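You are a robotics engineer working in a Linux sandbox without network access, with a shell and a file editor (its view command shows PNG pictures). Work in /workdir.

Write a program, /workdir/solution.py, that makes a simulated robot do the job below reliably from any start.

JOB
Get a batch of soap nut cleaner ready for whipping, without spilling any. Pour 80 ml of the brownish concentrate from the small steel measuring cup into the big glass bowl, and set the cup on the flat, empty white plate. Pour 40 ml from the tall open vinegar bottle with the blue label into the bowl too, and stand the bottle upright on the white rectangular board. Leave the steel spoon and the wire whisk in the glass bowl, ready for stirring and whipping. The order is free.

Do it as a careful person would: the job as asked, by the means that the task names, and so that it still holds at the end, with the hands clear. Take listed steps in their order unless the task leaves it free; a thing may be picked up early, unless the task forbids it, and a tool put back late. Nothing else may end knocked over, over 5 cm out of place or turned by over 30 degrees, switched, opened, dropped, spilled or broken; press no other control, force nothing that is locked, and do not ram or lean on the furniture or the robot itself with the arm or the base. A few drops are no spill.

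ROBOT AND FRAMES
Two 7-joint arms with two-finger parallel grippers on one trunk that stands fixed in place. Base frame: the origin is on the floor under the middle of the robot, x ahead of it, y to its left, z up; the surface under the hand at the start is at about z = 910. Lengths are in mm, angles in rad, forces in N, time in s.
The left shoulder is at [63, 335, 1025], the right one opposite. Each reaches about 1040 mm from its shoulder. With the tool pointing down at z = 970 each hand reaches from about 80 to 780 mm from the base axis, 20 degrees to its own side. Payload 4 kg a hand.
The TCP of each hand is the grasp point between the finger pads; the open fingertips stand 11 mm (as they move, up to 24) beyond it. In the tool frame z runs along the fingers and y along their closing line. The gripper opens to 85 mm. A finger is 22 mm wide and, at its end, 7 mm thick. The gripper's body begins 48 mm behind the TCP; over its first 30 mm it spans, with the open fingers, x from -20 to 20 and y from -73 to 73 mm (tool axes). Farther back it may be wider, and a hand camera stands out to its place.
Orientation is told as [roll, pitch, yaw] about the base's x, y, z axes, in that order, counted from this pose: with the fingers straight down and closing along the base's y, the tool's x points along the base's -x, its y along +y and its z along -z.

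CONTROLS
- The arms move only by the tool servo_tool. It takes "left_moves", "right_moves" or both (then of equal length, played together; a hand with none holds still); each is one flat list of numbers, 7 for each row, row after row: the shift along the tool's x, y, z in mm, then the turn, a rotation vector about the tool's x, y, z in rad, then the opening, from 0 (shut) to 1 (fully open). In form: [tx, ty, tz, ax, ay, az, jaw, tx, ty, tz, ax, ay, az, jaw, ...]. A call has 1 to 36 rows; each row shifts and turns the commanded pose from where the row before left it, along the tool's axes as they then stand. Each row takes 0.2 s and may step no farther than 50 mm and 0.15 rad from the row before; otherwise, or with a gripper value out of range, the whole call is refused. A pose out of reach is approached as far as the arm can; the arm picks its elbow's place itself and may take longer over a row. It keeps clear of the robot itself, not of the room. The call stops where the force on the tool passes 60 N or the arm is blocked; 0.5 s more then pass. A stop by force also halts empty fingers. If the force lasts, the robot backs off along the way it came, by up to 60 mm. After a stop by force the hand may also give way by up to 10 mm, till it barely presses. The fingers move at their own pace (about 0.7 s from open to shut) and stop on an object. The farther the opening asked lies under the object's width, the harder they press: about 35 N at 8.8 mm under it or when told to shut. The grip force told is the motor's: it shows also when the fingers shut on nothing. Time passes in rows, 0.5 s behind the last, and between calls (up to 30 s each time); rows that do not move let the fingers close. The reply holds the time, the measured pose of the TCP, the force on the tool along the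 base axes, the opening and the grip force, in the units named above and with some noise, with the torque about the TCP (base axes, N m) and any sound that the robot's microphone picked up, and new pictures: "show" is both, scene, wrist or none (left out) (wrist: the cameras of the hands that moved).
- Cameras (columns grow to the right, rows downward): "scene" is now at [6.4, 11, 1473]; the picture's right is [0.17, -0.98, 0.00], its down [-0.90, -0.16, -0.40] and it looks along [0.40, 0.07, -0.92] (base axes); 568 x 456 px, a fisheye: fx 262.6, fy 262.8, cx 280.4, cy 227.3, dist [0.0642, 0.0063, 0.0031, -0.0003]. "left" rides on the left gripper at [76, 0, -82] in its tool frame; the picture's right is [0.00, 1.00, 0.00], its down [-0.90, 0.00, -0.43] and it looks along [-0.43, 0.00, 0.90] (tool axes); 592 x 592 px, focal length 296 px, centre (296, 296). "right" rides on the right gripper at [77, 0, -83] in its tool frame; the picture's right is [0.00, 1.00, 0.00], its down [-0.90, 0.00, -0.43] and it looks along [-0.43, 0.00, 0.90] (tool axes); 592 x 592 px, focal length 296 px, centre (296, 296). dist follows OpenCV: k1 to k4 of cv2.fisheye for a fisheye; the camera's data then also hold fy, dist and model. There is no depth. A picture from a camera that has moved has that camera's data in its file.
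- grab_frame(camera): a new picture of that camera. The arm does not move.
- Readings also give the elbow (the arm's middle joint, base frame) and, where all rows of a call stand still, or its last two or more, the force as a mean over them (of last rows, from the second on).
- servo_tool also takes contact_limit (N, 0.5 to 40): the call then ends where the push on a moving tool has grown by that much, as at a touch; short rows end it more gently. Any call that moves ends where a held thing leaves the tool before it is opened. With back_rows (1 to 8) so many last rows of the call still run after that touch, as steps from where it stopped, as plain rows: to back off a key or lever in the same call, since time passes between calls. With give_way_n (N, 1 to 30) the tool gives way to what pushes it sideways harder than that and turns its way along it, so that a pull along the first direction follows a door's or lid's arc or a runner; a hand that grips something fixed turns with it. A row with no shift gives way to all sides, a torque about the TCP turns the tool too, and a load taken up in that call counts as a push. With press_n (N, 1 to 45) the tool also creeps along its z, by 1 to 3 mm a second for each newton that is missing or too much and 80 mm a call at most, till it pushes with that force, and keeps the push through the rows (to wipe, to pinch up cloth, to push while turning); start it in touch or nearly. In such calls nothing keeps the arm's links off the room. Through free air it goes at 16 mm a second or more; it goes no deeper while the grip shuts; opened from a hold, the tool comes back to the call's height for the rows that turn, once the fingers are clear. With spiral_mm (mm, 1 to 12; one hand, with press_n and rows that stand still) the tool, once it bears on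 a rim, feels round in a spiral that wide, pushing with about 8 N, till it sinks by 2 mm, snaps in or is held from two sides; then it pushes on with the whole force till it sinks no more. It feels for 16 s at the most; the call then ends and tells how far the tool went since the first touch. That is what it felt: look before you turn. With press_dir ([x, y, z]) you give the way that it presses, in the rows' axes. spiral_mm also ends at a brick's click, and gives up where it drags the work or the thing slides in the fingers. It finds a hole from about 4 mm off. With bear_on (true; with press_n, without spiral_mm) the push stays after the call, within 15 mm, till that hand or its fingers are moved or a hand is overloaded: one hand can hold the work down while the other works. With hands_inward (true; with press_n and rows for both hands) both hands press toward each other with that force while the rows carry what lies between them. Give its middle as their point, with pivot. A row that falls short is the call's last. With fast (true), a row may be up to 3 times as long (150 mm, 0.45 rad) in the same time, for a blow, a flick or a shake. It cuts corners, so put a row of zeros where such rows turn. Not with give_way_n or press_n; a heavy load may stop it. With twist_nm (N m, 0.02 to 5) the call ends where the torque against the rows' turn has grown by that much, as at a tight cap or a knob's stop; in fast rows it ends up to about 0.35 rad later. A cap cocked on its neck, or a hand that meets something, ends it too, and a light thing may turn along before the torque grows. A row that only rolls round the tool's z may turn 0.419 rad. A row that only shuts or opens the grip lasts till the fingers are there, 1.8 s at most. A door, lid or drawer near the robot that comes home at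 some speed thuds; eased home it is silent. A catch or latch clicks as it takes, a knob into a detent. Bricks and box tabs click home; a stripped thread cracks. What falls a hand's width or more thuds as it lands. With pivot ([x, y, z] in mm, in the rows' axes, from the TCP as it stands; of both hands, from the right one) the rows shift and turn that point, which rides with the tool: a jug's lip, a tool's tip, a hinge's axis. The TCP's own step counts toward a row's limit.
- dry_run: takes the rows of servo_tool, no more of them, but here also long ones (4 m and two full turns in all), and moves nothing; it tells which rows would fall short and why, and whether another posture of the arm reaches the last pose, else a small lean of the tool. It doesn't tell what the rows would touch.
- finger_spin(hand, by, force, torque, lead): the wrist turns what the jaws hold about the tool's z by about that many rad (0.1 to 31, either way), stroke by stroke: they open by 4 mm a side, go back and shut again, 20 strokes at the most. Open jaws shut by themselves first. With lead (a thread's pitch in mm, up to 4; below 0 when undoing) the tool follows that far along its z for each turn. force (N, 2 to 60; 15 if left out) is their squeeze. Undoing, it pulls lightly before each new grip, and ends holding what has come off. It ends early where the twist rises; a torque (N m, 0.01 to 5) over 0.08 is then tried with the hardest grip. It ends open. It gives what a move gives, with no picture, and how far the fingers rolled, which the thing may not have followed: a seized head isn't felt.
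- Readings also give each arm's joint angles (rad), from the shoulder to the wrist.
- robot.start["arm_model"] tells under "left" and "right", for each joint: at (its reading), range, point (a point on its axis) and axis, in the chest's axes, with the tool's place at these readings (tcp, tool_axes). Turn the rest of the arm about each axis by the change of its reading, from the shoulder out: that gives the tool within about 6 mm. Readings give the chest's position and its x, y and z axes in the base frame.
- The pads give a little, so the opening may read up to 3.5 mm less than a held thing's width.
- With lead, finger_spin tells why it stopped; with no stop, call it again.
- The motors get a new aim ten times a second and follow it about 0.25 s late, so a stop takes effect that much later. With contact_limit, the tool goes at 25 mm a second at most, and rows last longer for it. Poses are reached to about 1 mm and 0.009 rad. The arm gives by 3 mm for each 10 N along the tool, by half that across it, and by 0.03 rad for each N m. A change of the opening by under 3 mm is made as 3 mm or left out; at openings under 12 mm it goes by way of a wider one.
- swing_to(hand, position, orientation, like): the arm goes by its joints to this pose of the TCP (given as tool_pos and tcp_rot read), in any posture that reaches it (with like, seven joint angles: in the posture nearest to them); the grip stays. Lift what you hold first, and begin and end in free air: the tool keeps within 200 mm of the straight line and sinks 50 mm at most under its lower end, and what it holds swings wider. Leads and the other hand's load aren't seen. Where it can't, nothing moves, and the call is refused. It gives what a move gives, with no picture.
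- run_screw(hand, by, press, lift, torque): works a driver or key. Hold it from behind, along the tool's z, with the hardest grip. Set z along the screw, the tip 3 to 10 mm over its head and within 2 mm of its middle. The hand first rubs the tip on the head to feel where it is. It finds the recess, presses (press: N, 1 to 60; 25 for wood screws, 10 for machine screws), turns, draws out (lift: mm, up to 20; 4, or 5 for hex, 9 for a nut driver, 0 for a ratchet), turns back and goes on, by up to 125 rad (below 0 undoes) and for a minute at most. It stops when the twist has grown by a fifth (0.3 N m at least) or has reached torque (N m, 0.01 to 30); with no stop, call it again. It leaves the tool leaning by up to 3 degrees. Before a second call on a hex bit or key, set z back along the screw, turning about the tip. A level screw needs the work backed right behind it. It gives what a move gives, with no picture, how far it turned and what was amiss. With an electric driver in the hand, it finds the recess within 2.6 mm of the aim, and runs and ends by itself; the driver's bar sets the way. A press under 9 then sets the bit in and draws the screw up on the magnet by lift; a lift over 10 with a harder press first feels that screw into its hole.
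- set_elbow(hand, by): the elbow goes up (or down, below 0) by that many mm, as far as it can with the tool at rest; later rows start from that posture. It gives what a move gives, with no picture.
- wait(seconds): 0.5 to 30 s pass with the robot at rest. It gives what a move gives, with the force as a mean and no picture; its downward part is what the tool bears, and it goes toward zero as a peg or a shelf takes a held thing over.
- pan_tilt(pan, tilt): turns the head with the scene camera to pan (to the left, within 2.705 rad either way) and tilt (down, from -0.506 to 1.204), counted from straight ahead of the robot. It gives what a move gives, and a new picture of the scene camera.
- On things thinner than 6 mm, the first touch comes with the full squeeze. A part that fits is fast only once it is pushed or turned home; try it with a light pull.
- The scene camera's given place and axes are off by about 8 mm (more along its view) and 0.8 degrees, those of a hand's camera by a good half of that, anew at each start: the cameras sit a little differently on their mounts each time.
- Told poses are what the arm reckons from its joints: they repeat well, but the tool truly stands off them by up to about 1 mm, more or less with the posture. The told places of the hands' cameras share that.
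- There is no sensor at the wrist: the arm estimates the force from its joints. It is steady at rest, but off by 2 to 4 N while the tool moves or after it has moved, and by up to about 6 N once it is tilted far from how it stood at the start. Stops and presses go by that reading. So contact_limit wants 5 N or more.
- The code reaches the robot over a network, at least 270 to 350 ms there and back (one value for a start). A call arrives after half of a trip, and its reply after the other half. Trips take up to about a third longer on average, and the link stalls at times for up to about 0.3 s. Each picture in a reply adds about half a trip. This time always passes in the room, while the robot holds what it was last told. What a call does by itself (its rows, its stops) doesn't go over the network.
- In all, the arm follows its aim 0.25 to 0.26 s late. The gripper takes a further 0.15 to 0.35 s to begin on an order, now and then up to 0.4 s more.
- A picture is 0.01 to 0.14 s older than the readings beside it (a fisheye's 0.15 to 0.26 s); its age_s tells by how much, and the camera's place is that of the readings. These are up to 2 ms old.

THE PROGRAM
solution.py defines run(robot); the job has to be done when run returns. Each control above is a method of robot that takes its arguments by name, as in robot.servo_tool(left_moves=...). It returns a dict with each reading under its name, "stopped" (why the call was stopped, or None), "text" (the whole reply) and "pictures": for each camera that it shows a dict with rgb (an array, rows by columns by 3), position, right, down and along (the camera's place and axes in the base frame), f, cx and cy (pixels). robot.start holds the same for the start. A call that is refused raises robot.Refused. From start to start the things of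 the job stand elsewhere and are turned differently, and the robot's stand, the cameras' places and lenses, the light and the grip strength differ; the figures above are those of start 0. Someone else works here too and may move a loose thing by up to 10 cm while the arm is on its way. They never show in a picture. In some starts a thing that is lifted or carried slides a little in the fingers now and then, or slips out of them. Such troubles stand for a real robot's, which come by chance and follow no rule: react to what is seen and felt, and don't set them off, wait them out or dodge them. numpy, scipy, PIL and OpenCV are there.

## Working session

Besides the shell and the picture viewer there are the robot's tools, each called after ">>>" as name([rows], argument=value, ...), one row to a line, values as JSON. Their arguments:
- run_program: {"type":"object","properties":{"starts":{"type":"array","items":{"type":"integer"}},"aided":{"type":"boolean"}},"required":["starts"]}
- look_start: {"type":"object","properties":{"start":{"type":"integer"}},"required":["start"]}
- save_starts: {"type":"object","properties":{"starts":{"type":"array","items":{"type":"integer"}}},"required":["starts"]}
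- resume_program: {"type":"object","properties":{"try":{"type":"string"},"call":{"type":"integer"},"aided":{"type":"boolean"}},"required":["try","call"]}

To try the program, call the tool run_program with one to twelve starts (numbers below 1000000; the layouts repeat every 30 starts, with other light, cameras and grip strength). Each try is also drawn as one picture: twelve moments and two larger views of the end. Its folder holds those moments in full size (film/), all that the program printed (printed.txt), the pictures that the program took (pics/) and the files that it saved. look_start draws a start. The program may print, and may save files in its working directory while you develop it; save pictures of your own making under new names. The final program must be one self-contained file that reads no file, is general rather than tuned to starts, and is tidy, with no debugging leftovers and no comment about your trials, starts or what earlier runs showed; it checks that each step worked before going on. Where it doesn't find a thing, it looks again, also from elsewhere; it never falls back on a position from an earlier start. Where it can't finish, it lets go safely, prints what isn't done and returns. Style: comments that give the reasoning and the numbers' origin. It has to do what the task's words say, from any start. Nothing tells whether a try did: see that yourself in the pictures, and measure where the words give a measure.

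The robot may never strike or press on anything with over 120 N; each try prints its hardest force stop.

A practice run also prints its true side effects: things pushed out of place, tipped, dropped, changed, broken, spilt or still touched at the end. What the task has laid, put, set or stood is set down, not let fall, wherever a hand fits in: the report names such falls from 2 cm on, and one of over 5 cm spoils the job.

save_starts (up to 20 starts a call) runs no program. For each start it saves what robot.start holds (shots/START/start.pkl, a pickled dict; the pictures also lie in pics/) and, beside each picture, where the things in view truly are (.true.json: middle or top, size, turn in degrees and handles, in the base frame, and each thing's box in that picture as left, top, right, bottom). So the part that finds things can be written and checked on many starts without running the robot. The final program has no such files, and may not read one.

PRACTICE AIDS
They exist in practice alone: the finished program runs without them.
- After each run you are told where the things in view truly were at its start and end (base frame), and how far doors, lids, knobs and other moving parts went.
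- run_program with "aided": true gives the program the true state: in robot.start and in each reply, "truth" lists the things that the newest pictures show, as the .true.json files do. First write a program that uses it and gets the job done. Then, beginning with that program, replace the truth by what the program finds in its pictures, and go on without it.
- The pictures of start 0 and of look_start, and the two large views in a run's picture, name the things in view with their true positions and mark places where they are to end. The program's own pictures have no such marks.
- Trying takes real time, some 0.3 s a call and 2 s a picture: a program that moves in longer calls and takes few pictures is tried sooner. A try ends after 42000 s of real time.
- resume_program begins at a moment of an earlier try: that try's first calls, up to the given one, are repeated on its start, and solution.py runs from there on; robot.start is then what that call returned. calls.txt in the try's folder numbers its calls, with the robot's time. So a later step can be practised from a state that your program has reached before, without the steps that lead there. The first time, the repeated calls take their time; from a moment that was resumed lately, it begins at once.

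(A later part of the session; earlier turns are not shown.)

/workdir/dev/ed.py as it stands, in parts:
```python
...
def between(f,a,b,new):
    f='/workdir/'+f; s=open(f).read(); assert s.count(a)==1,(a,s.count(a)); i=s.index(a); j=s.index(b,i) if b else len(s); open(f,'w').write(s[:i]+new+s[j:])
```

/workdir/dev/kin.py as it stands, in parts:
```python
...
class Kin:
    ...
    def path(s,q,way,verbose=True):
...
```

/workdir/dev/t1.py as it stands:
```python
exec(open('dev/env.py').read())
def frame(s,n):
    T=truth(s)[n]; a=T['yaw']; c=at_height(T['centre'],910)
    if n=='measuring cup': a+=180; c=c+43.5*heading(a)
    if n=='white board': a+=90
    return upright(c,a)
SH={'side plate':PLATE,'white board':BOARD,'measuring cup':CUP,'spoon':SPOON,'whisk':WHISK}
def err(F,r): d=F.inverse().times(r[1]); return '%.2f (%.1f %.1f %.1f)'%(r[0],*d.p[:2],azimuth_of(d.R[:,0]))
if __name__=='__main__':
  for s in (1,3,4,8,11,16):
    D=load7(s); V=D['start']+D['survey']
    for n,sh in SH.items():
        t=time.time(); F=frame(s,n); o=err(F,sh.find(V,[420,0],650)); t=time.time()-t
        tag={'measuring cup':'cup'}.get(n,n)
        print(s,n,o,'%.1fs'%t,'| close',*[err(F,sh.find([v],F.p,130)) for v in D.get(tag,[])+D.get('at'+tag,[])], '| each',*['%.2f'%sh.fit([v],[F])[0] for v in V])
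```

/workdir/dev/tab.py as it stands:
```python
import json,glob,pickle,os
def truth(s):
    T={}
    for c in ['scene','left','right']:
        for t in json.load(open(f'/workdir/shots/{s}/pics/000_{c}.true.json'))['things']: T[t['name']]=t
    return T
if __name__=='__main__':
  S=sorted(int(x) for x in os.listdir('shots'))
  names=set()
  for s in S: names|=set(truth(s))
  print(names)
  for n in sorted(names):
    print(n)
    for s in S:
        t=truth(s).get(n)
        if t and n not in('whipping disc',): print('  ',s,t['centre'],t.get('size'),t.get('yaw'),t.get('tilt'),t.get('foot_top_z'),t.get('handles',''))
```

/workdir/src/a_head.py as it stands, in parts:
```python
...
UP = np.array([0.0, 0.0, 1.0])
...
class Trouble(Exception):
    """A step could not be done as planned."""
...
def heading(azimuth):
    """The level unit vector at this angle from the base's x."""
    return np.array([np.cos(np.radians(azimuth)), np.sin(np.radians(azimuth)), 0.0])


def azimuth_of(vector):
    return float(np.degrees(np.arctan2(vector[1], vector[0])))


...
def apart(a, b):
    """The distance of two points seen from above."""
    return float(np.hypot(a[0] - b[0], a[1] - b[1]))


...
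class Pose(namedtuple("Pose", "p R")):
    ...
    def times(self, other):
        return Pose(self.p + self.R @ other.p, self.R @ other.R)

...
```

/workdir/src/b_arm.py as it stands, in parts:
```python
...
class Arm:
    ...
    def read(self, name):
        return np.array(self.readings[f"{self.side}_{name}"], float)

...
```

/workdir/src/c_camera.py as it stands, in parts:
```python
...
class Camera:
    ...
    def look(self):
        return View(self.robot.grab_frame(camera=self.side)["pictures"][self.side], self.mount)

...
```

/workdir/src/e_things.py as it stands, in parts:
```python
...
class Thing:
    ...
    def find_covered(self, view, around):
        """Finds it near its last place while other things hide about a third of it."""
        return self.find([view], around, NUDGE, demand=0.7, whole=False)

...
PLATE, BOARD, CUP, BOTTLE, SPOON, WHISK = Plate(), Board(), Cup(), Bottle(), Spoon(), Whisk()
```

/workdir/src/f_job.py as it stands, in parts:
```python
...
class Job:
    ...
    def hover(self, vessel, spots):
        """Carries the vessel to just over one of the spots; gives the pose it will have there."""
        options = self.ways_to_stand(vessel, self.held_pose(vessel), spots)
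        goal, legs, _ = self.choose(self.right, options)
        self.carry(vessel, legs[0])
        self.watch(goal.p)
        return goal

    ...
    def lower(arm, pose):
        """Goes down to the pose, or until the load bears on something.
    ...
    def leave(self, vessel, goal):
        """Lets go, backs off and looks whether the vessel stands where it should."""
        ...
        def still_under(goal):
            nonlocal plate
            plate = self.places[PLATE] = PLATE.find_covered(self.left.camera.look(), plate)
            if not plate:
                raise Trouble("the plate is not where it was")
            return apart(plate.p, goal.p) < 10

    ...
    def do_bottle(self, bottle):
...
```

```bash
cd /workdir && tail -15 src/f_job.py && cat src/d_find.py
```

```text
        # A step that fails is tried again, also after its fellow, which may have been in its way.
        for thing in 3 * [CUP, BOTTLE] + 2 * (3 * [SPOON] + 2 * [WHISK]):
            if thing in undone:
                if attempt(undone[thing], thing):
                    del undone[thing]
                elif not attempt(job.put_back, thing):
                    attempt(job.put_back, thing)
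    for arm in job.arms.values():
        attempt(job.go_to_lookout, arm, 0)
    for thing in undone:
        print(f"Not done: the {thing.name} is not in its place.")
    for vessel in (CUP, BOTTLE):
        if not job.enough(vessel):
            print(f"Not done: only {job.poured[vessel]:.0f} of {vessel.amount} ml "
                  f"came from the {vessel.name}.")
# ---------------------------------------------------------------- finding things

class Outline:
    """A thing's border seen from above, from one half of it as (x, half width, height)."""

    def __init__(self, *strokes, turn=360):
        points, normals = [], []
        for stroke in strokes:
            for start, end in zip(np.array(stroke[:-1], float), np.array(stroke[1:], float)):
                count = int(np.linalg.norm(end - start) / 5) + 2  # short edges weigh more
                points += [start + (end - start) * (index + 0.5) / count for index in range(count)]
                normals += [unit(np.cross(UP, end - start))] * count
        self.points, self.normals = (np.vstack([half, np.array(half) * [1, -1, 1]])
                                     for half in (points, normals))
        x, y, _ = self.points.T
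        self.quarters = np.eye(4)[2 * (x > np.median(x)) + (y > 0)]
        self.turn = turn  # it looks the same after a turn by this much

    def fit(self, views, poses, whole=True):
        """How well the views show it at each pose: 0 by chance, 1 at best."""
        tangents = np.cross(self.normals, UP)
        points = np.array([pose.points([self.points, self.points + tangents]) for pose in poses])
        total, count = 0, 0
        for view in views:
            here, onward = np.moveaxis(view.pixels(points), 1, 0)
            shown = view.shows(points[:, 0])
            weights = edge_weights((onward - here)[..., ::-1] * [1, -1])
            total += ((sampled(view.edges, here) * weights).sum(axis=2) * shown) @ self.quarters
            count += shown @ self.quarters
        if not whole:
            return total.sum(axis=1) / np.maximum(count.sum(axis=1), 0.3 * len(self.points))
        # A scrap of it proves nothing, and each quarter must fit: a cord looks like a handle.
        quarters = total / np.maximum(count, 0.7 * self.quarters.sum(axis=0))
        return (quarters.mean(axis=1) + quarters.min(axis=1)) / 2

    def guesses(self, views, around, reach, count=6):
        """The likeliest poses within reach of the given one, on a map with 3 mm cells."""
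        half = int(np.linalg.norm(self.points[:, :2], axis=1).max() / 3) + 2
        cells = 2 * (reach // 3 + half)
        corner = around.p[:2] - 1.5 * cells
        level = around.p[2] + self.points[:, 2].mean()
        layers = sum(view.map(corner, 3 * cells, level) for view in views)
        layers = [cv2.resize(layer, (cells, cells), interpolation=cv2.INTER_AREA)
                  for layer in cv2.split(layers)]
        found = []
        for azimuth in range(0, self.turn, 3):
            turned = upright([0, 0, 0], azimuth)
            column, row = np.int32(np.round(turned.points(self.points)[:, :2] / 3) + half).T
            kernel = np.zeros((2 * half + 1, 2 * half + 1, 5), np.float32)
            np.add.at(kernel, (row, column), np.c_[
                edge_weights(turned.points(self.normals)[:, :2]), np.ones(len(row))])
            *parts, shown = (cv2.filter2D(layer, -1, weights)[half:-half, half:-half]
                             for layer, weights in zip(layers, cv2.split(kernel)))
            _, score, _, cell = cv2.minMaxLoc(sum(parts) / (shown + len(row)))
            place = corner + 3 * (np.array(cell) + half) + 1
            found.append((score, upright(at_height(place, around.p[2]), azimuth)))
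        poses = []
        for _, pose in sorted(found, key=lambda entry: -entry[0]):
            if all(np.any(np.array(pose.gap_to(other)) > [15, 0.2]) for other in poses):
                poses.append(pose)
        return poses[:count]


def slid(x, y, turn):
    """A small move on the counter; the turn is in mm at 100 mm from the middle."""
    return Pose(np.array([x, y, 0.0]), rotation(UP * turn / 100))


def climb(fit, pose):
    """Improves the pose by ever smaller moves; gives its fit and the pose."""
    for step in (2, 2, 1, 1, 0.5, 0.25):
        poses = [pose.times(slid(*move))
                 for move in itertools.product(step * np.array([0, -1, 1, -2, 2]), repeat=3)]
        scores = fit(poses)
        pose = poses[np.argmax(scores)]
    return scores.max(), pose


def circle(radius, height, angles=np.arange(0, 360, 10)):
    return np.array([radius * heading(angle) + height * UP for angle in angles])


HALF_ROUND = np.arange(180, -1, -5)
PLATE_SHAPE = Outline(circle(PLATE_RADIUS, PLATE_HEIGHT, HALF_ROUND), turn=1)
RIM_SHAPE = Outline(circle(39.5, 51.5, HALF_ROUND), turn=1)
BOARD_SHAPE = Outline([(-150, 0, 7), (-150, 180, 7), (150, 180, 7), (150, 0, 7)], turn=180)
# In the frames of these three, x runs from the handle to the working end.
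CUP_SHAPE = Outline(
    [(-126, 0, 51), (-123, 7, 51), (-116, 10, 51), (-95, 9.3, 51), (-45, 8.2, 51)],
    circle(39.5, 51.5, HALF_ROUND[3:]))
SPOON_SHAPE = Outline(
    [(-94.5, 0, 3), (-93, 4, 3), (-88, 6, 3), (-60, 5.6, 6), (-20, 4.3, 9), (34, 3.3, 12),
     (38, 8, 12), (45, 15, 12), (55, 18.8, 13), (62, 19.5, 13), (72, 18.3, 14),
     (82, 14.5, 15), (90, 10, 16), (94.5, 4, 17), (94.5, 0, 17)])
WHISK_SHAPE = Outline(
    [(-133, 0, 10), (-133, 3, 10), (-133, 6, 10), (-132, 10.2, 10), (-95, 10.2, 13),
     (-60, 10.2, 15), (-25, 10.2, 18), (-18, 8.5, 18), (-17, 4.5, 18), (20, 9.5, 21),
     (60, 19, 24), (85, 24.5, 26), (103, 26, 27), (120, 24, 28), (135, 16, 29), (143, 5, 30)],
    [(20, 6, 21), (60, 13, 24), (85, 17, 26), (110, 17, 27)])

RING_RADIUS, RING_HEIGHTS = 15.7, (214.7, 216.2, 217.7)  # what the cap left on the bottle's neck


def bottle_fit(views, feet):
    """How well the views show the bottle standing on each of these points.

    The glass hardly shows, and the label may face any way.  So its straight
    sides, its grey and blue body and the blue ring on its neck all get a vote.
    """
    feet, votes, counts = np.asarray(feet)[:, None], np.zeros((4, 1)), np.zeros((4, 1))
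    for view in views:
        toward = (view.pose.p - feet) * [1, 1, 0]
        span = np.maximum(np.linalg.norm(toward, axis=2, keepdims=True), 40)
        toward = toward / span

        def wall(radius, angles, heights):
            angles, heights = (np.reshape(values, (-1, np.shape(values)[-1], 1))
                               for values in (angles, heights))
            return feet + heights * UP + radius * (
                toward * np.cos(angles) + np.cross(UP, toward) * np.sin(angles))

        side, heights = np.repeat([1, -1], 8), np.tile(np.linspace(15, 125, 8), 2)
        sides = wall(BOTTLE_RADIUS - 0.5, np.arccos(BOTTLE_RADIUS / span[:, 0]) * side, heights)
        here, onward = view.pixels(sides), view.pixels(sides - side[:, None] * UP)
        weights = edge_weights((onward - here)[..., ::-1] * [1, -1])
        body = wall(24, 2.4 * np.arange(24), np.linspace(20, 120, 24))  # by the golden angle
        ring = wall(RING_RADIUS, np.linspace(-1.6, 1.6, 21), np.tile(RING_HEIGHTS, 7))
        bluish = np.minimum(4 * cv2.blur(view.blue, (21, 21)), 1)  # a quarter of blue is enough
        cues = [(sides, (sampled(view.edges, here) * weights).sum(axis=2)),
                (body, 1 - sampled(view.granite, view.pixels(body))),
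                (body, sampled(bluish, view.pixels(body))),
                (ring, sampled(view.blue, view.pixels(ring)))]
        shown = [view.shows(points) for points, _ in cues]
        votes = votes + [(vote * seen).mean(axis=1) for (_, vote), seen in zip(cues, shown)]
        counts = counts + [seen.mean(axis=1) for seen in shown]
    sides, grey, label, ring = votes / np.maximum(counts, 1)
    return (np.maximum(sides, 0) * grey * (label + 2 * ring) / 2) ** (1 / 3)


class BottleShape:
    """Stands in for an Outline where the border depends on the viewpoint."""

    @staticmethod
    def fit(views, poses, whole=True):
        return bottle_fit(views, [pose.p for pose in poses])

    @staticmethod
    def guesses(views, around, reach):
        grid = np.arange(-reach, reach + 1, 4)
        feet = around.p + np.array([[x, y, 0.0] for x in grid for y in grid])
        scores = np.concatenate([bottle_fit(views, part) for part in np.array_split(feet, 8)])
        return [Pose(feet[scores.argmax()], around.R)]


def find_wall(view):
    """The y of the pale wall on the right, which is where the dark granite ends."""
    across = np.arange(-400, -1000, -10)
    grid = np.array([[[x, y, COUNTER] for x in range(280, 480, 5)] for y in across])
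    # In blue, the wall has over a third of white's brightness and the granite far less.
    granite = np.median(sampled(view.logs, view.pixels(grid))[..., 2], axis=1) < -1.0
    if not granite.any():
        raise Trouble("the counter's right end can't be seen")
    return across[granite].min()


# The bowl's inner radius at heights over the board, gauged with weighed liquid.
# The batch's water, which is in the bowl already, stands at WATER_LEVEL.
WATER_LEVEL = 30.0
BOWL_HEIGHTS = np.arange(15, 60, 0.05)
BOWL_RADII = np.interp(BOWL_HEIGHTS, [15, 30.0, 33.9, 36.5, 60], [73, 88.03, 91.35, 92.92, 104])
BOWL_VOLUMES = np.cumsum(np.pi * BOWL_RADII ** 2 * 0.05) / 1000
# The last field is the scale that would put the surface at the water's level.
Surface = namedtuple("Surface", "middle volume roughness tare_scale")


def find_surface(view, scale=1.0):
    """The liquid in the bowl, from a circle fitted to its border, or None.

    One pixel of radius is some 20 ml, so the border is placed within its pixel
    on 360 spokes.  Blue over red is used as it does not change with shadows.
    """
    z = BOARD_TOP + 32
    # The whisk's handle cuts a gap of up to 20 px through the patch.
    patch = cv2.morphologyEx(cv2.medianBlur(view.tan, 5), cv2.MORPH_CLOSE, np.ones((21, 21)))
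    depth = ndimage.distance_transform_edt(np.pad(ndimage.binary_fill_holes(patch), 1))
    middle, radius = view.on_plane(np.unravel_index(depth.argmax(), depth.shape)[::-1], z), 90
    spokes = circle(1, 0, range(360))
    paleness = view.rgb[..., 2] / (view.rgb[..., 0] + 1.0)
    for span in (35, 15, 6, 3.5):
        radii = radius + np.linspace(-span, span, 57)
        pixels = view.pixels(middle + spokes[:, None] * radii[:, None])
        profile = ndimage.map_coordinates(paleness, [pixels[..., 1], pixels[..., 0]], order=1)
        inner, outer = profile[:, :6].mean(axis=1), profile[:, -6:].mean(axis=1)
        rise = outer - inner
        good = rise > max(0.1, 0.6 * np.percentile(rise, 80))
        if good.sum() < 120:
            return None
        inside = 0.5 + ((inner + outer)[good, None] / 2 - profile[good]) / (0.4 * rise[good, None])
        border = radius + span * (2 * np.clip(inside, 0, 1).mean(axis=1) - 1)
        terms, weights = spokes[good] + UP, np.ones(len(border))
        for _ in range(10):  # the vessel and its stream cross some spokes
            fit = np.linalg.lstsq(terms * weights[:, None], border * weights, rcond=None)[0]
            misses = np.abs(border - terms @ fit)
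            weights = (1 + (misses / (2 * np.median(misses) + 0.01)) ** 4) ** -0.5
        middle, radius = middle + fit * [1, 1, 0], fit[2]
    # The true surface is where the cone of sight is as wide as the bowl.
    eye = view.pose.p
    apparent = BOWL_RADII * (eye[2] - z) / (eye[2] - BOARD_TOP - BOWL_HEIGHTS)
    height = np.interp(radius * scale, apparent, BOWL_HEIGHTS)
    if np.median(misses) > 1.5 or not BOWL_HEIGHTS[0] < height < BOWL_HEIGHTS[-1]:
        return None
    return Surface(view.on_plane(view.pixels(middle), BOARD_TOP + height),
                   np.interp(height, BOWL_HEIGHTS, BOWL_VOLUMES), np.median(misses),
                   np.interp(WATER_LEVEL, BOWL_HEIGHTS, apparent) / radius)


def hidden_area(view, middle):
    """How many square mm of the liquid round this middle are hidden by steel."""
    grid = np.moveaxis(np.mgrid[-80:81, -80:81, 0:1], 0, -1)[:, :, 0]
    hidden = 1 - sampled(view.tan, view.pixels(middle + grid))
    return hidden[np.linalg.norm(grid, axis=2) < 80].sum()
```

```bash
cd /workdir && cat src/e_things.py && cat dev/allfake.sh dev/fake.py
```

```text
# ---------------------------------------------------------------- the things

class Thing:
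    """What the job knows about one thing.  Its frame's origin is on its support."""

    name = shape = None
    balls = None  # (x, y, z, radius) that cover it
    side = "right"  # the hand that looks for it and handles it
    area = (400, -300)  # the middle of the part of the counter that is searched
    least_fit = 0.5  # about halfway between its own fit and that of look-alikes
    # The fingers' gap: when they hold it, to come round it, and the one asked for to grip it.
    width, opening, squeeze = None, 85, 0

    def find(self, views, around, reach, demand=1.0, whole=True):
        """Its pose within reach of the given one and as high as that, or None."""
        fit, pose = max((climb(lambda poses: self.shape.fit(views, poses, whole), guess)
                         for guess in self.shape.guesses(views, around, reach)),
                        key=lambda found: found[0])
        return pose if fit >= demand * self.least_fit else None

    def find_covered(self, view, around):
        """Finds it near its last place while other things hide about a third of it."""
        return self.find([view], around, NUDGE, demand=0.7, whole=False)

    def find_anywhere(self, views):
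        return self.find(views, upright(at_height(self.area, COUNTER), 0), 330)

    def confirm(self, view, pose):
        """Its pose if the view, which may show only a part, has it about there; else None."""
        fit, pose = climb(lambda poses: self.shape.fit([view], poses, whole=False), pose)
        return pose if fit >= 0.8 * self.least_fit else None

    def fingertips(self, tool):
        return tool.points([[0, side * (self.opening / 2 + 4), 20] for side in (-1, 1)])

    def has_sunk(self, view, pose):
        """Whether the hand's camera shows it far under the pose at which it was gripped."""
        return False


class Plate(Thing):
    name, shape = "plate", PLATE_SHAPE
    floor = 6.0  # how high its flat middle is


class Board(Thing):
    name, shape, side, area, least_fit = "board", BOARD_SHAPE, "left", (600, 100), 0.4


class Vessel(Thing):
    """A thing to pour from."""

    amount = lip_radius = height = first_tilt = dip = None
    # The TCP's (forward, up) from its foot, from where it looks to where it grips.
    stations = ()
    # By tilt: the lip's height over the bowl's rim, how far the lip is past the
    # bowl's middle, and the most to tilt between two readings.
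    course = None
    # The azimuth to pour toward, and how far that is left of where the fingers point.
    ways = ()
    # Where the fingers may point when it is set down.
    headings = ()

    def approach(self, azimuth):
        """The tool's poses at the stations, in the vessel's frame."""
        return [tool_pose(forward * heading(azimuth) + up * UP, azimuth, self.dip)
                for forward, up in self.stations]

    def course_at(self, tilt):
        return [np.interp(tilt, self.course[:, 0], column) for column in self.course.T[1:]]

    def pouring(self, bowl, toward, aside, tilt):
        """Its pose when it leans toward an azimuth that lies aside of its own x."""
        height, overhang, _ = self.course_at(tilt)
        turn = tipped(toward, tilt) @ upright(bowl, toward - aside).R
        lip = at_height(bowl, BOWL_TOP + height) + overhang * heading(toward)
        return Pose(lip - turn @ (self.lip_radius * heading(aside) + self.height * UP), turn)


class Cup(Vessel):
    name, shape, area, amount = "cup", CUP_SHAPE, (400, -150), 80
    balls = np.array([[*point, 12] for height in (10, 42)
                      for point in circle(28, height, range(0, 360, 45))]
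                     + [[x, 0, 51, 10] for x in (-60, -90, -116)])
    # It is taken round its rim, as a full cup pivots in fingers that hold its handle.
    # The hand comes over the handle, just steeply enough for the palm to clear that.
    dip, stations = 38, ((-86, 116), (-26, 71), (4, 41))
    width, squeeze = 78, 64  # the full force, but should it slip, they don't flick it away
    lip_radius, height = CUP_RADIUS, CUP_HEIGHT
    # Upright, its foot clears the bowl's rim; the lip then sinks, so that the stream is short.
    course = np.array([(0, 80, -30, 3), (12, 56, -22, 3), (30, 29, -18, 2.2), (45, 15, -16, 2.5),
                       (80, 12, -14, 4)])
    first_tilt = 12  # up to 190 of its 230 ml stay in at this
    # Further left than 50 degrees, the stream would wet a fingertip.
    ways = ((128, 45), (120, 45), (113, 45), (124, 50), (135, 48))
    headings = (50, 40, 60, 30, 70, 20, 80, 100, 0, -50, -80)

    def approaches(self, place):
        return map(self.approach, (0, 22.5, -22.5))  # any further, a finger meets the handle

    def has_sunk(self, view, pose):
        def fit(poses):
            return RIM_SHAPE.fit([view], poses, whole=False)

        # The rim's width tells the depth: it looks 2 px narrower for each mm.
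        depth = max(range(-4, 33, 3), key=lambda down: climb(fit, pose.shifted(-down * UP))[0])
        return depth > 10  # the rim has then passed the middle of the pads


class Bottle(Vessel):
    name, shape, area, least_fit, amount = "bottle", BottleShape, (400, 100), 0.38, 40
    balls = np.array([[*point, 12] for point in circle(22, 10, range(0, 360, 60))]
                     + [[0, 0, z, BOTTLE_RADIUS] for z in (35, 60, 85, 110, 130)]
                     + [[0, 0, 165, 23], [0, 0, 195, 15], [0, 0, 220, 16]])
    # It is taken just over its centre of mass, so that it does not pivot in the fingers.
    # The fingers come round it in steps too short to topple it, with the ring in view.
    width, dip = 64, 22
    stations = ((-135, 195), (-95, 168), (-55, 147), (-25, 145), (0, 140), (0, 100))
    ring = np.vstack([circle(RING_RADIUS, height) for height in RING_HEIGHTS])
    least_ring_fit = 0.48  # halfway between a whole ring (0.6) and a scrap of blue (0.35)
    lip_radius, height = 0, BOTTLE_HEIGHT
    # Its belly has to clear the rim.  A thin stream clings to the neck for some
    # 50 mm, so the mouth goes to the middle.  Lying flat, it gives some 15 ml a degree.
    course = np.array([(0, 278, -150, 4), (30, 240, -75, 4), (45, 180, -45, 4), (60, 128, -20, 4),
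                       (76, 86, 0, 3), (83, 67, 5, 1.0), (87, 58, 5, 0.5), (106, 30, 5, 0.5)])
    first_tilt = 60  # three quarters full, it would begin to run here
    ways = ((105, 48), (120, 55), (120, 45), (90, 45), (135, 55))
    headings = (65, 50, 80, 100, 20)

    def approaches(self, place):
        own = azimuth_of(place.R[:, 0])
        return [self.approach(azimuth - own) for azimuth in (80, 100, 60, 120, 40)]

    def ring_fit(self, view, poses):
        """How blue the view is where the ring's nearer half would be at each pose."""
        points = np.array([pose.points(self.ring) for pose in poses])
        distances = np.linalg.norm(points[0] - view.pose.p, axis=1)
        blue = sampled(view.blue, view.pixels(points[:, distances < distances.mean()]))
        return np.sqrt(blue).mean(axis=1)  # a pale whole counts for more than a vivid half

    def confirm(self, view, pose):
        fit, pose = climb(lambda poses: self.ring_fit(view, poses), pose)
        return pose if fit >= self.least_ring_fit else None

    def has_sunk(self, view, pose):
        # After some 15 mm the ring comes into the top of the picture; the label stays lower.
        first_row = view.pixels(pose.points(self.ring - 8 * UP))[:, 1].max()
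        return view.blue[int(np.clip(first_row, 0, 150)):200, 230:360].mean() > 0.06

    def grip_seen(self, view, tool, grip):
        """The tool's pose in its frame, by where a view from the side has its ring.

        Between two pads it can only slide, and pivot about their closing line.
        """
        grips = [Pose(grip.p + slide * UP, grip.R @ rotation([0, np.radians(pivot), 0]))
                 for slide in range(-2, 34) for pivot in range(-16, 17)]
        fits = self.ring_fit(view, [tool.times(other.inverse()) for other in grips])
        return grips[fits.argmax()] if fits.max() >= self.least_ring_fit else grip


class Utensil(Thing):
    """A thing to lean in the bowl, head down and with its handle on the rim."""

    side, area = "left", (400, 300)
    grips = ()  # places along its handle
    leanings = ()  # the azimuth that its handle may point to, and its roll
    slope = rest = None  # how steeply it leans, and its point that lies on the rim
    hides = None  # square mm of the liquid: half of what it covers at the least

    def approaches(self, place):
        # Shut, the tips reach 24 mm past the TCP and stay 2 mm over the counter.
        for along, camera_on_top in itertools.product(self.grips, (False, True)):
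            yield [tool_pose(point, 0, 90, camera_on_top)
                   for point in ([0, 0, 135], [along, 0, 62], [along, 0, 26])]

    def leaning(self, bowl, outward, roll, slope):
        """Its pose with the resting point on the rim at the outward azimuth."""
        turn = (tipped(outward + 180, slope) @ upright(bowl, outward + 180).R
                @ rotation([np.radians(roll), 0, 0]))
        return Pose(at_height(bowl, BOWL_TOP) + 113 * heading(outward) - turn @ self.rest, turn)


class Spoon(Utensil):
    name, shape, least_fit = "spoon", SPOON_SHAPE, 0.47
    balls = np.array([[-88, 0, 3, 7], [-55, 0, 6, 7], [15, 0, 10, 7],
                      [55, 0, 12, 19], [78, 0, 14, 17]])
    width, opening, grips, hides = 9, 30, (-20, -40, 0), 150
    # At this slope its tip is just over the bowl's floor.
    slope, rest = 40, np.array([-66, 0, 0])
    leanings = ((0, 0), (-30, 0), (30, 15))


class Whisk(Utensil):
    name, shape, least_fit = "whisk", WHISK_SHAPE, 0.34
    balls = np.array([[-133, 0, 10, 11], [-95, 0, 13, 11], [-60, 0, 15, 11], [-25, 0, 18, 11],
                      [20, 0, 21, 12], [60, 0, 24, 21], [90, 0, 26, 28], [117, 0, 28, 28]])
    width, opening, grips, hides = 20, 42, (-95, -112, -80), 350
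    slope, rest = 33, np.array([-60, 0, 3])
    # Rolling it about its handle lets the hand come from the robot's side.
    leanings = ((70, 35), (100, 45), (45, 25))


PLATE, BOARD, CUP, BOTTLE, SPOON, WHISK = Plate(), Board(), Cup(), Bottle(), Spoon(), Whisk()


cd /workdir; export OMP_NUM_THREADS=1 OPENBLAS_NUM_THREADS=1
timeout 500 python dev/fake.py "range(15)" $1 > v/f1.txt 2>&1 & timeout 500 python dev/fake.py "range(15,30)" $1 > v/f2.txt 2>&1; wait; cat v/f1.txt v/f2.txt | grep -v "swing margin" | uniq -c | cut -c7-200|head -70; grep -h "swing margin" v/f?.txt | sed 's/\(\.[0-9]\)[0-9]*/\1/g' | sort | uniq -c
"""kinematic stand-in for the robot with true perception: checks plans on all layouts"""
exec(open('/workdir/dev/t1.py').read().split("if __name__")[0])
NAMES={CUP:'measuring cup',BOTTLE:'vinegar bottle',PLATE:'side plate',BOARD:'white board',SPOON:'spoon',WHISK:'whisk'}
class Fake:
    class Refused(Exception): pass
    def __init__(s,n,jit=None):
        s.start=pickle.load(open(f'/workdir/shots/{n}/start.pkl','rb')); s.K={k:Kinematics(s.start,k) for k in('left','right')}
        s.q={k:s.K[k].home for k in s.K}; s.P={k:s.K[k].tool for k in s.K}; s.g={k:85 for k in s.K}; s.t=0
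        s.W={t:frame(n,m) for t,m in NAMES.items()}; s.W[BOTTLE]=upright(s.W[BOTTLE].p,0); s.bowl=at_height(truth(n)['glass bowl']['centre'],950); s.near={}; s.held=None; s.vol=300; s.wall=s.bowl[1]-860
        if jit: jit(s)
    def rep(s,stopped=None):
        r={'t':s.t,'stopped':stopped}
        for k in s.K: r.update({k+'_tool_pos':s.P[k].p,k+'_tcp_rot':Rotation.from_matrix(s.P[k].R@TOOL_DOWN).as_euler('xyz'),k+'_joint angles':s.q[k],k+'_finger_gap':s.g[k],k+'_elbow':s.K[k].forward(s.q[k])[1][3],k+'_contact_force':[0,0,0]})
        return r
    def swing_to(s,hand,position,orientation,like):
        for q in np.linspace(s.q[hand],like,12): s.note(hand,q,'swing')
        if np.abs(s.q[hand]-like)[:6].max()>2.2: LOG.append('BIGSWING'+hand[0])
        s.q[hand]=np.array(like); s.P[hand]=Pose(np.array(position),Rotation.from_euler('xyz',orientation).as_matrix()@TOOL_DOWN); s.t+=3
        if s.K[hand].margin(s.q[hand])<0.05: print('   swing margin',hand,position,s.q[hand])
        return s.rep()
    def set_elbow(s,hand,by):
        K=s.K[hand]; z=K.forward(s.q[hand])[1][3,2]+by
        s.q[hand]=min([K.posture(s.P[hand],w) for w in range(0,70,2)],key=lambda q:abs(K.forward(q)[1][3,2]-z)); return s.rep()
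    def note(s,k,q,what):
        B=s.K[k].balls(q,85); o='left' if k=='right' else 'right'; O=s.K[o].balls(s.q[o],85)
        s.near['wall']=min(s.near.get('wall',(999,)),(round((B[:,1]-B[:,3]).min()-s.wall),what))
        s.near['arm']=min(s.near.get('arm',(999,)),(round((cdist(B[:,:3],O[:,:3])-B[:,3:]-O[:,3]).min()),what))
    def wait(s,seconds): s.t+=seconds; return s.rep()
    def servo_tool(s,**kw):
        k='left' if 'left_moves' in kw else 'right'; s.t+=.8
        for r in np.reshape(kw[k+'_moves'],(-1,7)):
            P=s.P[k].times(Pose(r[:3],rotation(r[3:6]))); q=s.K[k].solve(P,s.q[k]); s.t+=.2
            if q is None or s.K[k].margin(q)<-.01: print('   unreachable',k,P.p,q); return s.rep('blocked')
            s.P[k],s.q[k]=P,q; s.note(k,q,'row')
            shut=r[6]==0 or r[6]==64/85
            if shut and not s.held:
                t=min([t for t in(CUP,BOTTLE,SPOON,WHISK) if t.side==k],key=lambda t:min(s.W[t].times(a[-1]).gap_to(P)[0] for a in t.approaches(s.W[t]))); s.held=(k,t,P.inverse().times(s.W[t])); s.g[k]=t.width
            elif not shut:
                s.g[k]=85*r[6]
                if s.held and s.held[0]==k: s.held=None
            if s.held and s.held[0]==k: s.W[s.held[1]]=P.times(s.held[2])
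        return s.rep()
def patch():
    global find_surface,View,find_wall,hidden_area
    class V:
        def __init__(s,*a): pass
        def __getattr__(s,n): return lambda *a,**k:s
    View=V
    Camera.look=lambda s:V(); Camera.learn_from=lambda s,v:None
    Thing.find=lambda t,v,around,r,*a,**k:Pose(RB.W[t].p,around.R) if t is BOTTLE else RB.W[t]; Bottle.confirm=Thing.confirm=lambda t,v,p,*a,**k:p
    find_surface=lambda v,k=1:Surface(RB.bowl,RB.vol,.05,1)
    def dose(j,v,tip,tilt,goal): tip(v.course[-1,0]-8); RB.vol=goal+v.amount; return v.course[-1,0]-8
    Job.dose=dose; find_wall=lambda v:RB.wall; hidden_area=lambda v,m:500*sum(apart(RB.W[t].p,m)<100 for t in(SPOON,WHISK))
    Cup.has_sunk=Bottle.has_sunk=lambda *a:False; Bottle.grip_seen=lambda s,v,t,g:g
    lv=Job.leave
    def leave(j,v,g): LOG.append('%s@%.0f'%(v.name[0],azimuth_of(j.right.aim.R[:,2]))); lv(j,v,g)
    Job.leave=leave
    ch=Job.choose
    def choose(j,arm,options,may_swing=False):
        n=[0]
        def cnt():
            for o in options: n[0]+=1; yield o
        t=time.time(); r=ch(j,arm,cnt(),may_swing); o=j.left if arm is j.right else j.right
        rate=arm.model.rate(r[2][1] if r[2] else arm.joints,r[1],o.model.balls(o.joints,o.gap))
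        f=sys._getframe(1); f=f.f_back if f.f_code.co_name=='reach' else f
        if rate<.6 or n[0]>1: LOG.append('%s%s:%.2f#%d(%.0fs)'%(f.f_code.co_name,''.join('-'+v.name for v in f.f_locals.values() if isinstance(v,Thing)),rate,n[0],time.time()-t))
        return r
    Job.choose=choose
if __name__=='__main__':
    patch(); _p=print
    print=lambda *a:None if str(a[0]).startswith('Poured') else _p(*a)
    for n in eval(sys.argv[1]):
        RB=Fake(n); LOG=[]; run(RB); print(n,'t=%.0f'%RB.t,*['%s%d%s'%(k,v[0],v[1][0]) for k,v in RB.near.items()],*LOG)
```

```bash
cd /workdir && cp -r src dev/src_bak_017 && python - <<'E'
import sys; sys.path.insert(0,'dev')
from ed import *
between('src/f_job.py','        def still_under(goal):','    def do_bottle(self, bottle):','''        def plate_stays():
            nonlocal plate
            before, plate = plate, PLATE.find_covered(self.left.camera.look(), plate)
            self.places[PLATE] = plate
            if not plate:
                raise Trouble("the plate is not where it was")
            return apart(plate.p, before.p) < 8

        for _ in range(4):
            # Near the shoulder the arm is cramped; 18 mm further out, the plate is still flat.
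            outward = heading(azimuth_of(plate.p - self.right.model.pivots[1]))
            goal = self.hover(cup, [plate.p + PLATE.floor * UP + off * outward for off in (0, 18)])
            if plate_stays():
                self.lower(self.right, goal.times(self.grip))
                if plate_stays():
                    return self.leave(cup, goal)
        raise Trouble("the plate does not stay in its place")

''')
E
grep -n "def do_cup" -A32 src/f_job.py; cat dev/ed.py; head -20 dev/t1.py; python - <<'E'
import json,glob
f=glob.glob('/workdir/shots/19/pics/*scene*.true.json')[0]
print(open(f).read()[:2500])
E
```

```text
457:    def do_cup(self, cup):
458-        plate = self.place_of(PLATE)
459-        self.pour_from(cup)
460-        self.right.raise_elbow()
461-
462-        def plate_stays():
463-            nonlocal plate
464-            before, plate = plate, PLATE.find_covered(self.left.camera.look(), plate)
465-            self.places[PLATE] = plate
466-            if not plate:
467-                raise Trouble("the plate is not where it was")
468-            return apart(plate.p, before.p) < 8
469-
470-        for _ in range(4):
471-            # Near the shoulder the arm is cramped; 18 mm further out, the plate is still flat.
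472-            outward = heading(azimuth_of(plate.p - self.right.model.pivots[1]))
473-            goal = self.hover(cup, [plate.p + PLATE.floor * UP + off * outward for off in (0, 18)])
474-            if plate_stays():
475-                self.lower(self.right, goal.times(self.grip))
476-                if plate_stays():
477-                    return self.leave(cup, goal)
478-        raise Trouble("the plate does not stay in its place")
479-
480-    def do_bottle(self, bottle):
481-        board = self.place_of(BOARD)
482-        self.pour_from(bottle)
483-        board = self.places[BOARD] = BOARD.find_covered(self.left.camera.look(), board)
484-        if not board:
485-            raise Trouble("the board is not where it was")
486-        # The bowl leaves only the corners free.  The one nearest the right arm comes first.
487-        corners = board.points([[*(signs * (BOARD_HALF - BOTTLE_RADIUS - 9)), BOARD_TOP - COUNTER]
488-                                for signs in itertools.product((1, -1), repeat=2)])
489-        shoulder = self.right.model.pivots[1]
def sub(f,a,b):
    f='/workdir/'+f; s=open(f).read(); assert s.count(a)==1,(f,a,s.count(a)); open(f,'w').write(s.replace(a,b))
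def between(f,a,b,new):
    f='/workdir/'+f; s=open(f).read(); assert s.count(a)==1,(a,s.count(a)); i=s.index(a); j=s.index(b,i) if b else len(s); open(f,'w').write(s[:i]+new+s[j:])
exec(open('dev/env.py').read())
def frame(s,n):
    T=truth(s)[n]; a=T['yaw']; c=at_height(T['centre'],910)
    if n=='measuring cup': a+=180; c=c+43.5*heading(a)
    if n=='white board': a+=90
    return upright(c,a)
SH={'side plate':PLATE,'white board':BOARD,'measuring cup':CUP,'spoon':SPOON,'whisk':WHISK}
def err(F,r): d=F.inverse().times(r[1]); return '%.2f (%.1f %.1f %.1f)'%(r[0],*d.p[:2],azimuth_of(d.R[:,0]))
if __name__=='__main__':
  for s in (1,3,4,8,11,16):
    D=load7(s); V=D['start']+D['survey']
    for n,sh in SH.items():
        t=time.time(); F=frame(s,n); o=err(F,sh.find(V,[420,0],650)); t=time.time()-t
        tag={'measuring cup':'cup'}.get(n,n)
        print(s,n,o,'%.1fs'%t,'| close',*[err(F,sh.find([v],F.p,130)) for v in D.get(tag,[])+D.get('at'+tag,[])], '| each',*['%.2f'%sh.fit([v],[F])[0] for v in V])
{"time_s": 0.0, "things": [{"name": "measuring cup", "centre": [300.0, -92.0, 936.0], "size": [165.0, 78.0, 52.0], "yaw": -90.0, "tilt": 0, "foot_top_z": [910.0, 962.0], "handles": [[300.0, -141.0, 960.0]], "box": [274, 278, 345, 314]}, {"name": "glass bowl", "centre": [585.0, 150.0, 970.0], "size": [248.0, 248.0, 105.0], "yaw": -90.0, "tilt": 0, "foot_top_z": [918.0, 1023.0], "box": [172, 168, 258, 237]}, {"name": "side plate", "centre": [261.0, -343.0, 920.0], "size": [200.0, 197.0, 20.0], "yaw": 94.0, "tilt": 0, "foot_top_z": [910.0, 930.0], "box": [368, 268, 449, 347]}, {"name": "vinegar bottle", "centre": [203.0, -23.0, 1026.0], "size": [66.0, 66.0, 233.0], "yaw": 20.0, "tilt": 0, "foot_top_z": [910.0, 1143.0], "box": [265, 288, 301, 356]}, {"name": "white board", "centre":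 [585.0, 150.0, 914.0], "size": [360.0, 300.0, 8.0], "yaw": -88.0, "tilt": 0, "foot_top_z": [910.0, 918.0], "box": [157, 186, 282, 265]}, {"name": "spoon", "centre": [305.0, 324.0, 919.0], "size": [189.0, 39.0, 18.0], "yaw": 90.0, "tilt": 0, "foot_top_z": [910.0, 928.0], "handles": [[305.0, 298.0, 918.0]], "box": [112, 292, 181, 312]}, {"name": "whisk", "centre": [230.0, 330.0, 937.0], "size": [289.0, 56.0, 53.0], "yaw": -90.0, "tilt": 0, "foot_top_z": [910.0, 963.0], "handles": [[228.0, 410.0, 924.0]], "box": [86, 307, 190, 341]}, {"name": "whipping disc", "centre": [447.0, -93.0, 942.0], "moves": "turns", "axis": [1.0, 0.0, -0.02], "pivot": [436.0, -93.0, 942.0], "now": -0.0, "shut_open": [0.0, 360.0], "box": [296, 243, 311, 252]}, {"name": "blender foot", "centre": [524.0, -93.0, 941.0], "size": [65.0, 65.0, 178.0], "yaw": -90.0, "tilt": 91, "foot_top_z": [905.0, 977.0], "box": [290, 199, 317, 258]}, {"name": "lid", "centre": [370.0, 500.0, 919.0], "size": [32.0, 32.0, 18.0], "yaw": -90.0, "tilt": 0, "foot_top_z": [910.0, 928.0], "box": [92, 273, 105, 285]}, {"name": "stick blender", "centre": [716.0, -94.0, 938.0], "size": [57.0, 57.0, 205.0], "yaw": -90.0, "tilt": 91, "foot_top_z": [906.0, 970.0], "handles": [[721.0, -94.0, 938.0]], "box": [286, 166, 306, 206]}]}
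```

```bash
cd /workdir && cat dev/env.py | head -8 && sed -i 's/find_wall=lambda v:RB.wall;/find_wall=lambda v:RB.wall+(int(sys.argv[2]) if len(sys.argv)>2 else 0);/' dev/fake.py && export OMP_NUM_THREADS=1 OPENBLAS_NUM_THREADS=1; for w in 0 10 20; do timeout 170 python dev/fake.py "[19]" $w | grep -v 'swing margin' | uniq -c; done
```

```text
import sys,pickle,time,glob,re; sys.path.insert(0,'/workdir/dev')
from ld import *
from tab import truth
for _f in sorted(glob.glob('/workdir/src/*.py')): exec(compile(open(_f).read(),_f,'exec'))
def load7(s,cache=True):
    """views of run 7 by tag, fully calibrated"""
    cams={k:Camera(None,k) for k in('left','right')}; D={}
    fs=[(k,'start',0,f'{rundir((7,s))}/pics/000_{k}') for k in cams]+[t for t in tagged((7,s)) if t[0]!='scene']
      1 19 t=250 wall26r arm36r BIGSWINGr BIGSWINGl hover-cup:0.42#66(1s) c@60 take-bottle:0.76#31(1s) hover-bottle:1.00#3(0s) b@80
      1 19 t=250 wall58r arm36r BIGSWINGr BIGSWINGl hover-cup:0.17#66(1s) c@50 take-bottle:0.76#31(1s) hover-bottle:1.00#3(0s) b@80
      1 19 t=250 wall58r arm36r BIGSWINGr BIGSWINGl hover-cup:0.17#66(1s) c@50 take-bottle:0.76#31(1s) hover-bottle:1.00#3(0s) b@80
```

```bash
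cd /workdir && bash dev/allfake.sh 10
```

```text
1 0 t=248 wall61r arm36r BIGSWINGr c@50 b@65
1 1 t=250 wall80s arm36r BIGSWINGr hover-cup:0.90#4(0s) c@30 take-bottle:0.78#31(1s) hover-bottle:1.00#3(0s) b@80
1 2 t=252 wall60r arm-22r BIGSWINGr BIGSWINGl take-cup:0.99#2(0s) pour-cup:0.59#10(0s) hover-cup:1.00#22(0s) watch:1.00#5(0s) c@-80 BIGSWINGr hover-bottle:1.00#2(0s) b@50
1 3 t=254 wall82r arm36r BIGSWINGr hover-cup:0.66#3(0s) c@60 hover-bottle:1.00#2(0s) b@50 lean-whisk:0.68#5(0s) BIGSWINGl
1 4 t=254 wall56r arm36r BIGSWINGr c@50 b@65
1 5 t=245 wall62r arm36r BIGSWINGr BIGSWINGl hover-cup:0.77#5(0s) c@70 b@65
1 6 t=249 wall49r arm36r BIGSWINGr hover-cup:0.99#3(0s) c@60 b@65 take-spoon:1.00#5(1s) lean-spoon:1.00#5(0s)
1 7 t=249 wall64r arm36r BIGSWINGr c@50 b@65
1 8 t=252 wall57r arm36r BIGSWINGr c@50 b@65 take-spoon:0.95#2(0s) lean-spoon:0.95#2(0s)
1 9 t=254 wall65r arm36r BIGSWINGr hover-cup:1.00#4(0s) c@30 b@65 take-spoon:0.94#2(0s) lean-spoon:1.00#2(0s)
1 10 t=248 wall50r arm28r BIGSWINGr BIGSWINGl take-cup:0.99#2(0s) pour-cup:0.59#10(0s) c@50 b@65 take-spoon:0.72#9(1s) lean-spoon:0.72#3(0s)
1 11 t=255 wall77r arm36r BIGSWINGr hover-cup:0.99#2(0s) c@40 hover-bottle:1.00#2(0s) b@50 take-spoon:1.00#5(0s) lean-spoon:1.00#5(0s)
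1 12 t=252 wall59r arm36r BIGSWINGr c@50 b@65 take-spoon:0.96#2(0s) lean-spoon:0.96#2(0s)
1 13 t=248 wall62r arm36r BIGSWINGr hover-cup:0.99#4(0s) c@30 b@65 take-spoon:1.00#5(1s) lean-spoon:1.00#5(0s)
1 14 t=254 wall39r arm-23r BIGSWINGr hover-cup:1.00#11(0s) watch:1.00#5(0s) c@-80 BIGSWINGr hover-bottle:0.69#3(0s) b@80 take-spoon:0.72#2(0s) lean-spoon:1.00#2(0s)
1 15 t=254 wall54r arm36r BIGSWINGr hover-cup:1.00#3(0s) c@60 take-bottle:0.78#11(0s) b@65
1 16 t=244 wall44r arm36r BIGSWINGr BIGSWINGl c@50 take-bottle:0.78#11(0s) b@65
1 17 t=252 wall61r arm36r BIGSWINGr BIGSWINGl hover-cup:1.00#3(0s) c@60 b@65 take-spoon:0.69#2(0s) lean-spoon:0.85#2(0s)
1 18 t=250 wall75s arm36r BIGSWINGr BIGSWINGl hover-cup:1.00#4(0s) c@30 take-bottle:0.78#11(0s) b@65
1 19 t=250 wall58r arm36r BIGSWINGr BIGSWINGl hover-cup:0.17#66(1s) c@50 take-bottle:0.76#31(1s) hover-bottle:1.00#3(0s) b@80
1 20 t=249 wall72r arm36r BIGSWINGr c@50 hover-bottle:1.00#3(0s) b@80
1 21 t=250 wall40r arm36r BIGSWINGr hover-cup:0.67#4(0s) c@30 b@65
1 22 t=247 wall53r arm36r BIGSWINGr c@50 b@65 take-spoon:0.88#5(0s) lean-spoon:0.88#5(0s)
1 23 t=247 wall56r arm36r BIGSWINGr hover-cup:1.00#2(0s) c@40 b@65
1 24 t=250 wall63r arm36r BIGSWINGr BIGSWINGl hover-cup:0.99#4(0s) c@30 b@65 take-spoon:1.00#5(0s) lean-spoon:1.00#5(0s)
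1 25 t=248 wall77r arm36r BIGSWINGr c@50 take-bottle:0.78#11(0s) b@65
1 26 t=255 wall61r arm-22r BIGSWINGr hover-cup:1.00#22(0s) watch:1.00#5(0s) c@-80 BIGSWINGr hover-bottle:1.00#2(0s) b@50 take-spoon:0.93#2(0s) lean-spoon:1.00#2(0s)
1 27 t=255 wall68r arm36r BIGSWINGr BIGSWINGl hover-cup:1.00#2(0s) c@40 b@65 take-spoon:1.00#6(0s) lean-spoon:1.00#6(0s)
1 28 t=253 wall59r arm28r BIGSWINGr BIGSWINGl take-cup:0.99#2(0s) pour-cup:0.59#10(0s) hover-cup:0.99#4(0s) c@30 hover-bottle:1.00#2(0s) b@50 take-spoon:0.66#2(0s) lean-spoon:0.74#2(0s)
1 29 t=252 wall60r arm36r BIGSWINGr c@50 hover-bottle:1.00#3(0s) b@80 take-spoon:0.97#2(0s) lean-spoon:1.00#2(0s)
```

```bash
cd /workdir && export OMP_NUM_THREADS=1 OPENBLAS_NUM_THREADS=1; sed "s/^        s.near\['wall'\]=/        dd=(cdist(B[:,:3],O[:,:3])-B[:,3:]-O[:,3])\n        if dd.min()<10: import traceback; _p('CLOSE',k,round(dd.min()),np.unravel_index(dd.argmin(),dd.shape),s.P[k].p.round(),s.P[o].p.round(),[f.name for f in traceback.extract_stack()][2:-3])\n&/" dev/fake.py > dev/fake2.py; timeout 200 python dev/fake2.py "[2,14]" 0 | cut -c1-220; timeout 200 python dev/fake2.py "[14]" 10 | cut -c1-220
```

```text
2 t=251 wall37r arm28r BIGSWINGr BIGSWINGl take-cup:0.99#2(0s) pour-cup:0.59#10(0s) hover-cup:1.00#4(0s) c@30 hover-bottle:1.00#2(0s) b@50
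14 t=252 wall38r arm36r BIGSWINGr c@50 hover-bottle:1.00#3(0s) b@80 take-spoon:0.72#2(0s) lean-spoon:1.00#2(0s)
CLOSE right 1 (np.int64(23), np.int64(16)) [ 329. -299. 1017.] [ 330.    4. 1239.] ['attempt', 'do_cup', 'leave', 'leave', 'move', 'try_move']
CLOSE right -11 (np.int64(23), np.int64(16)) [ 327. -289. 1024.] [ 330.    4. 1239.] ['attempt', 'do_cup', 'leave', 'leave', 'move', 'try_move']
CLOSE right -23 (np.int64(23), np.int64(16)) [ 325. -279. 1032.] [ 330.    4. 1239.] ['attempt', 'do_cup', 'leave', 'leave', 'move', 'try_move']
CLOSE left -23 (np.int64(16), np.int64(23)) [ 330.    4. 1239.] [ 325. -279. 1032.] ['attempt', 'do_bottle', 'pour_from', 'watch_bowl', 'reach']
CLOSE left -3 (np.int64(16), np.int64(23)) [ 330.    4. 1239.] [ 325. -279. 1032.] ['attempt', 'do_bottle', 'pour_from', 'watch_bowl', 'reach']
14 t=254 wall39r arm-23r BIGSWINGr hover-cup:1.00#11(0s) watch:1.00#5(0s) c@-80 BIGSWINGr hover-bottle:0.69#3(0s) b@80 take-spoon:0.72#2(0s) lean-spoon:1.00#2(0s)
```

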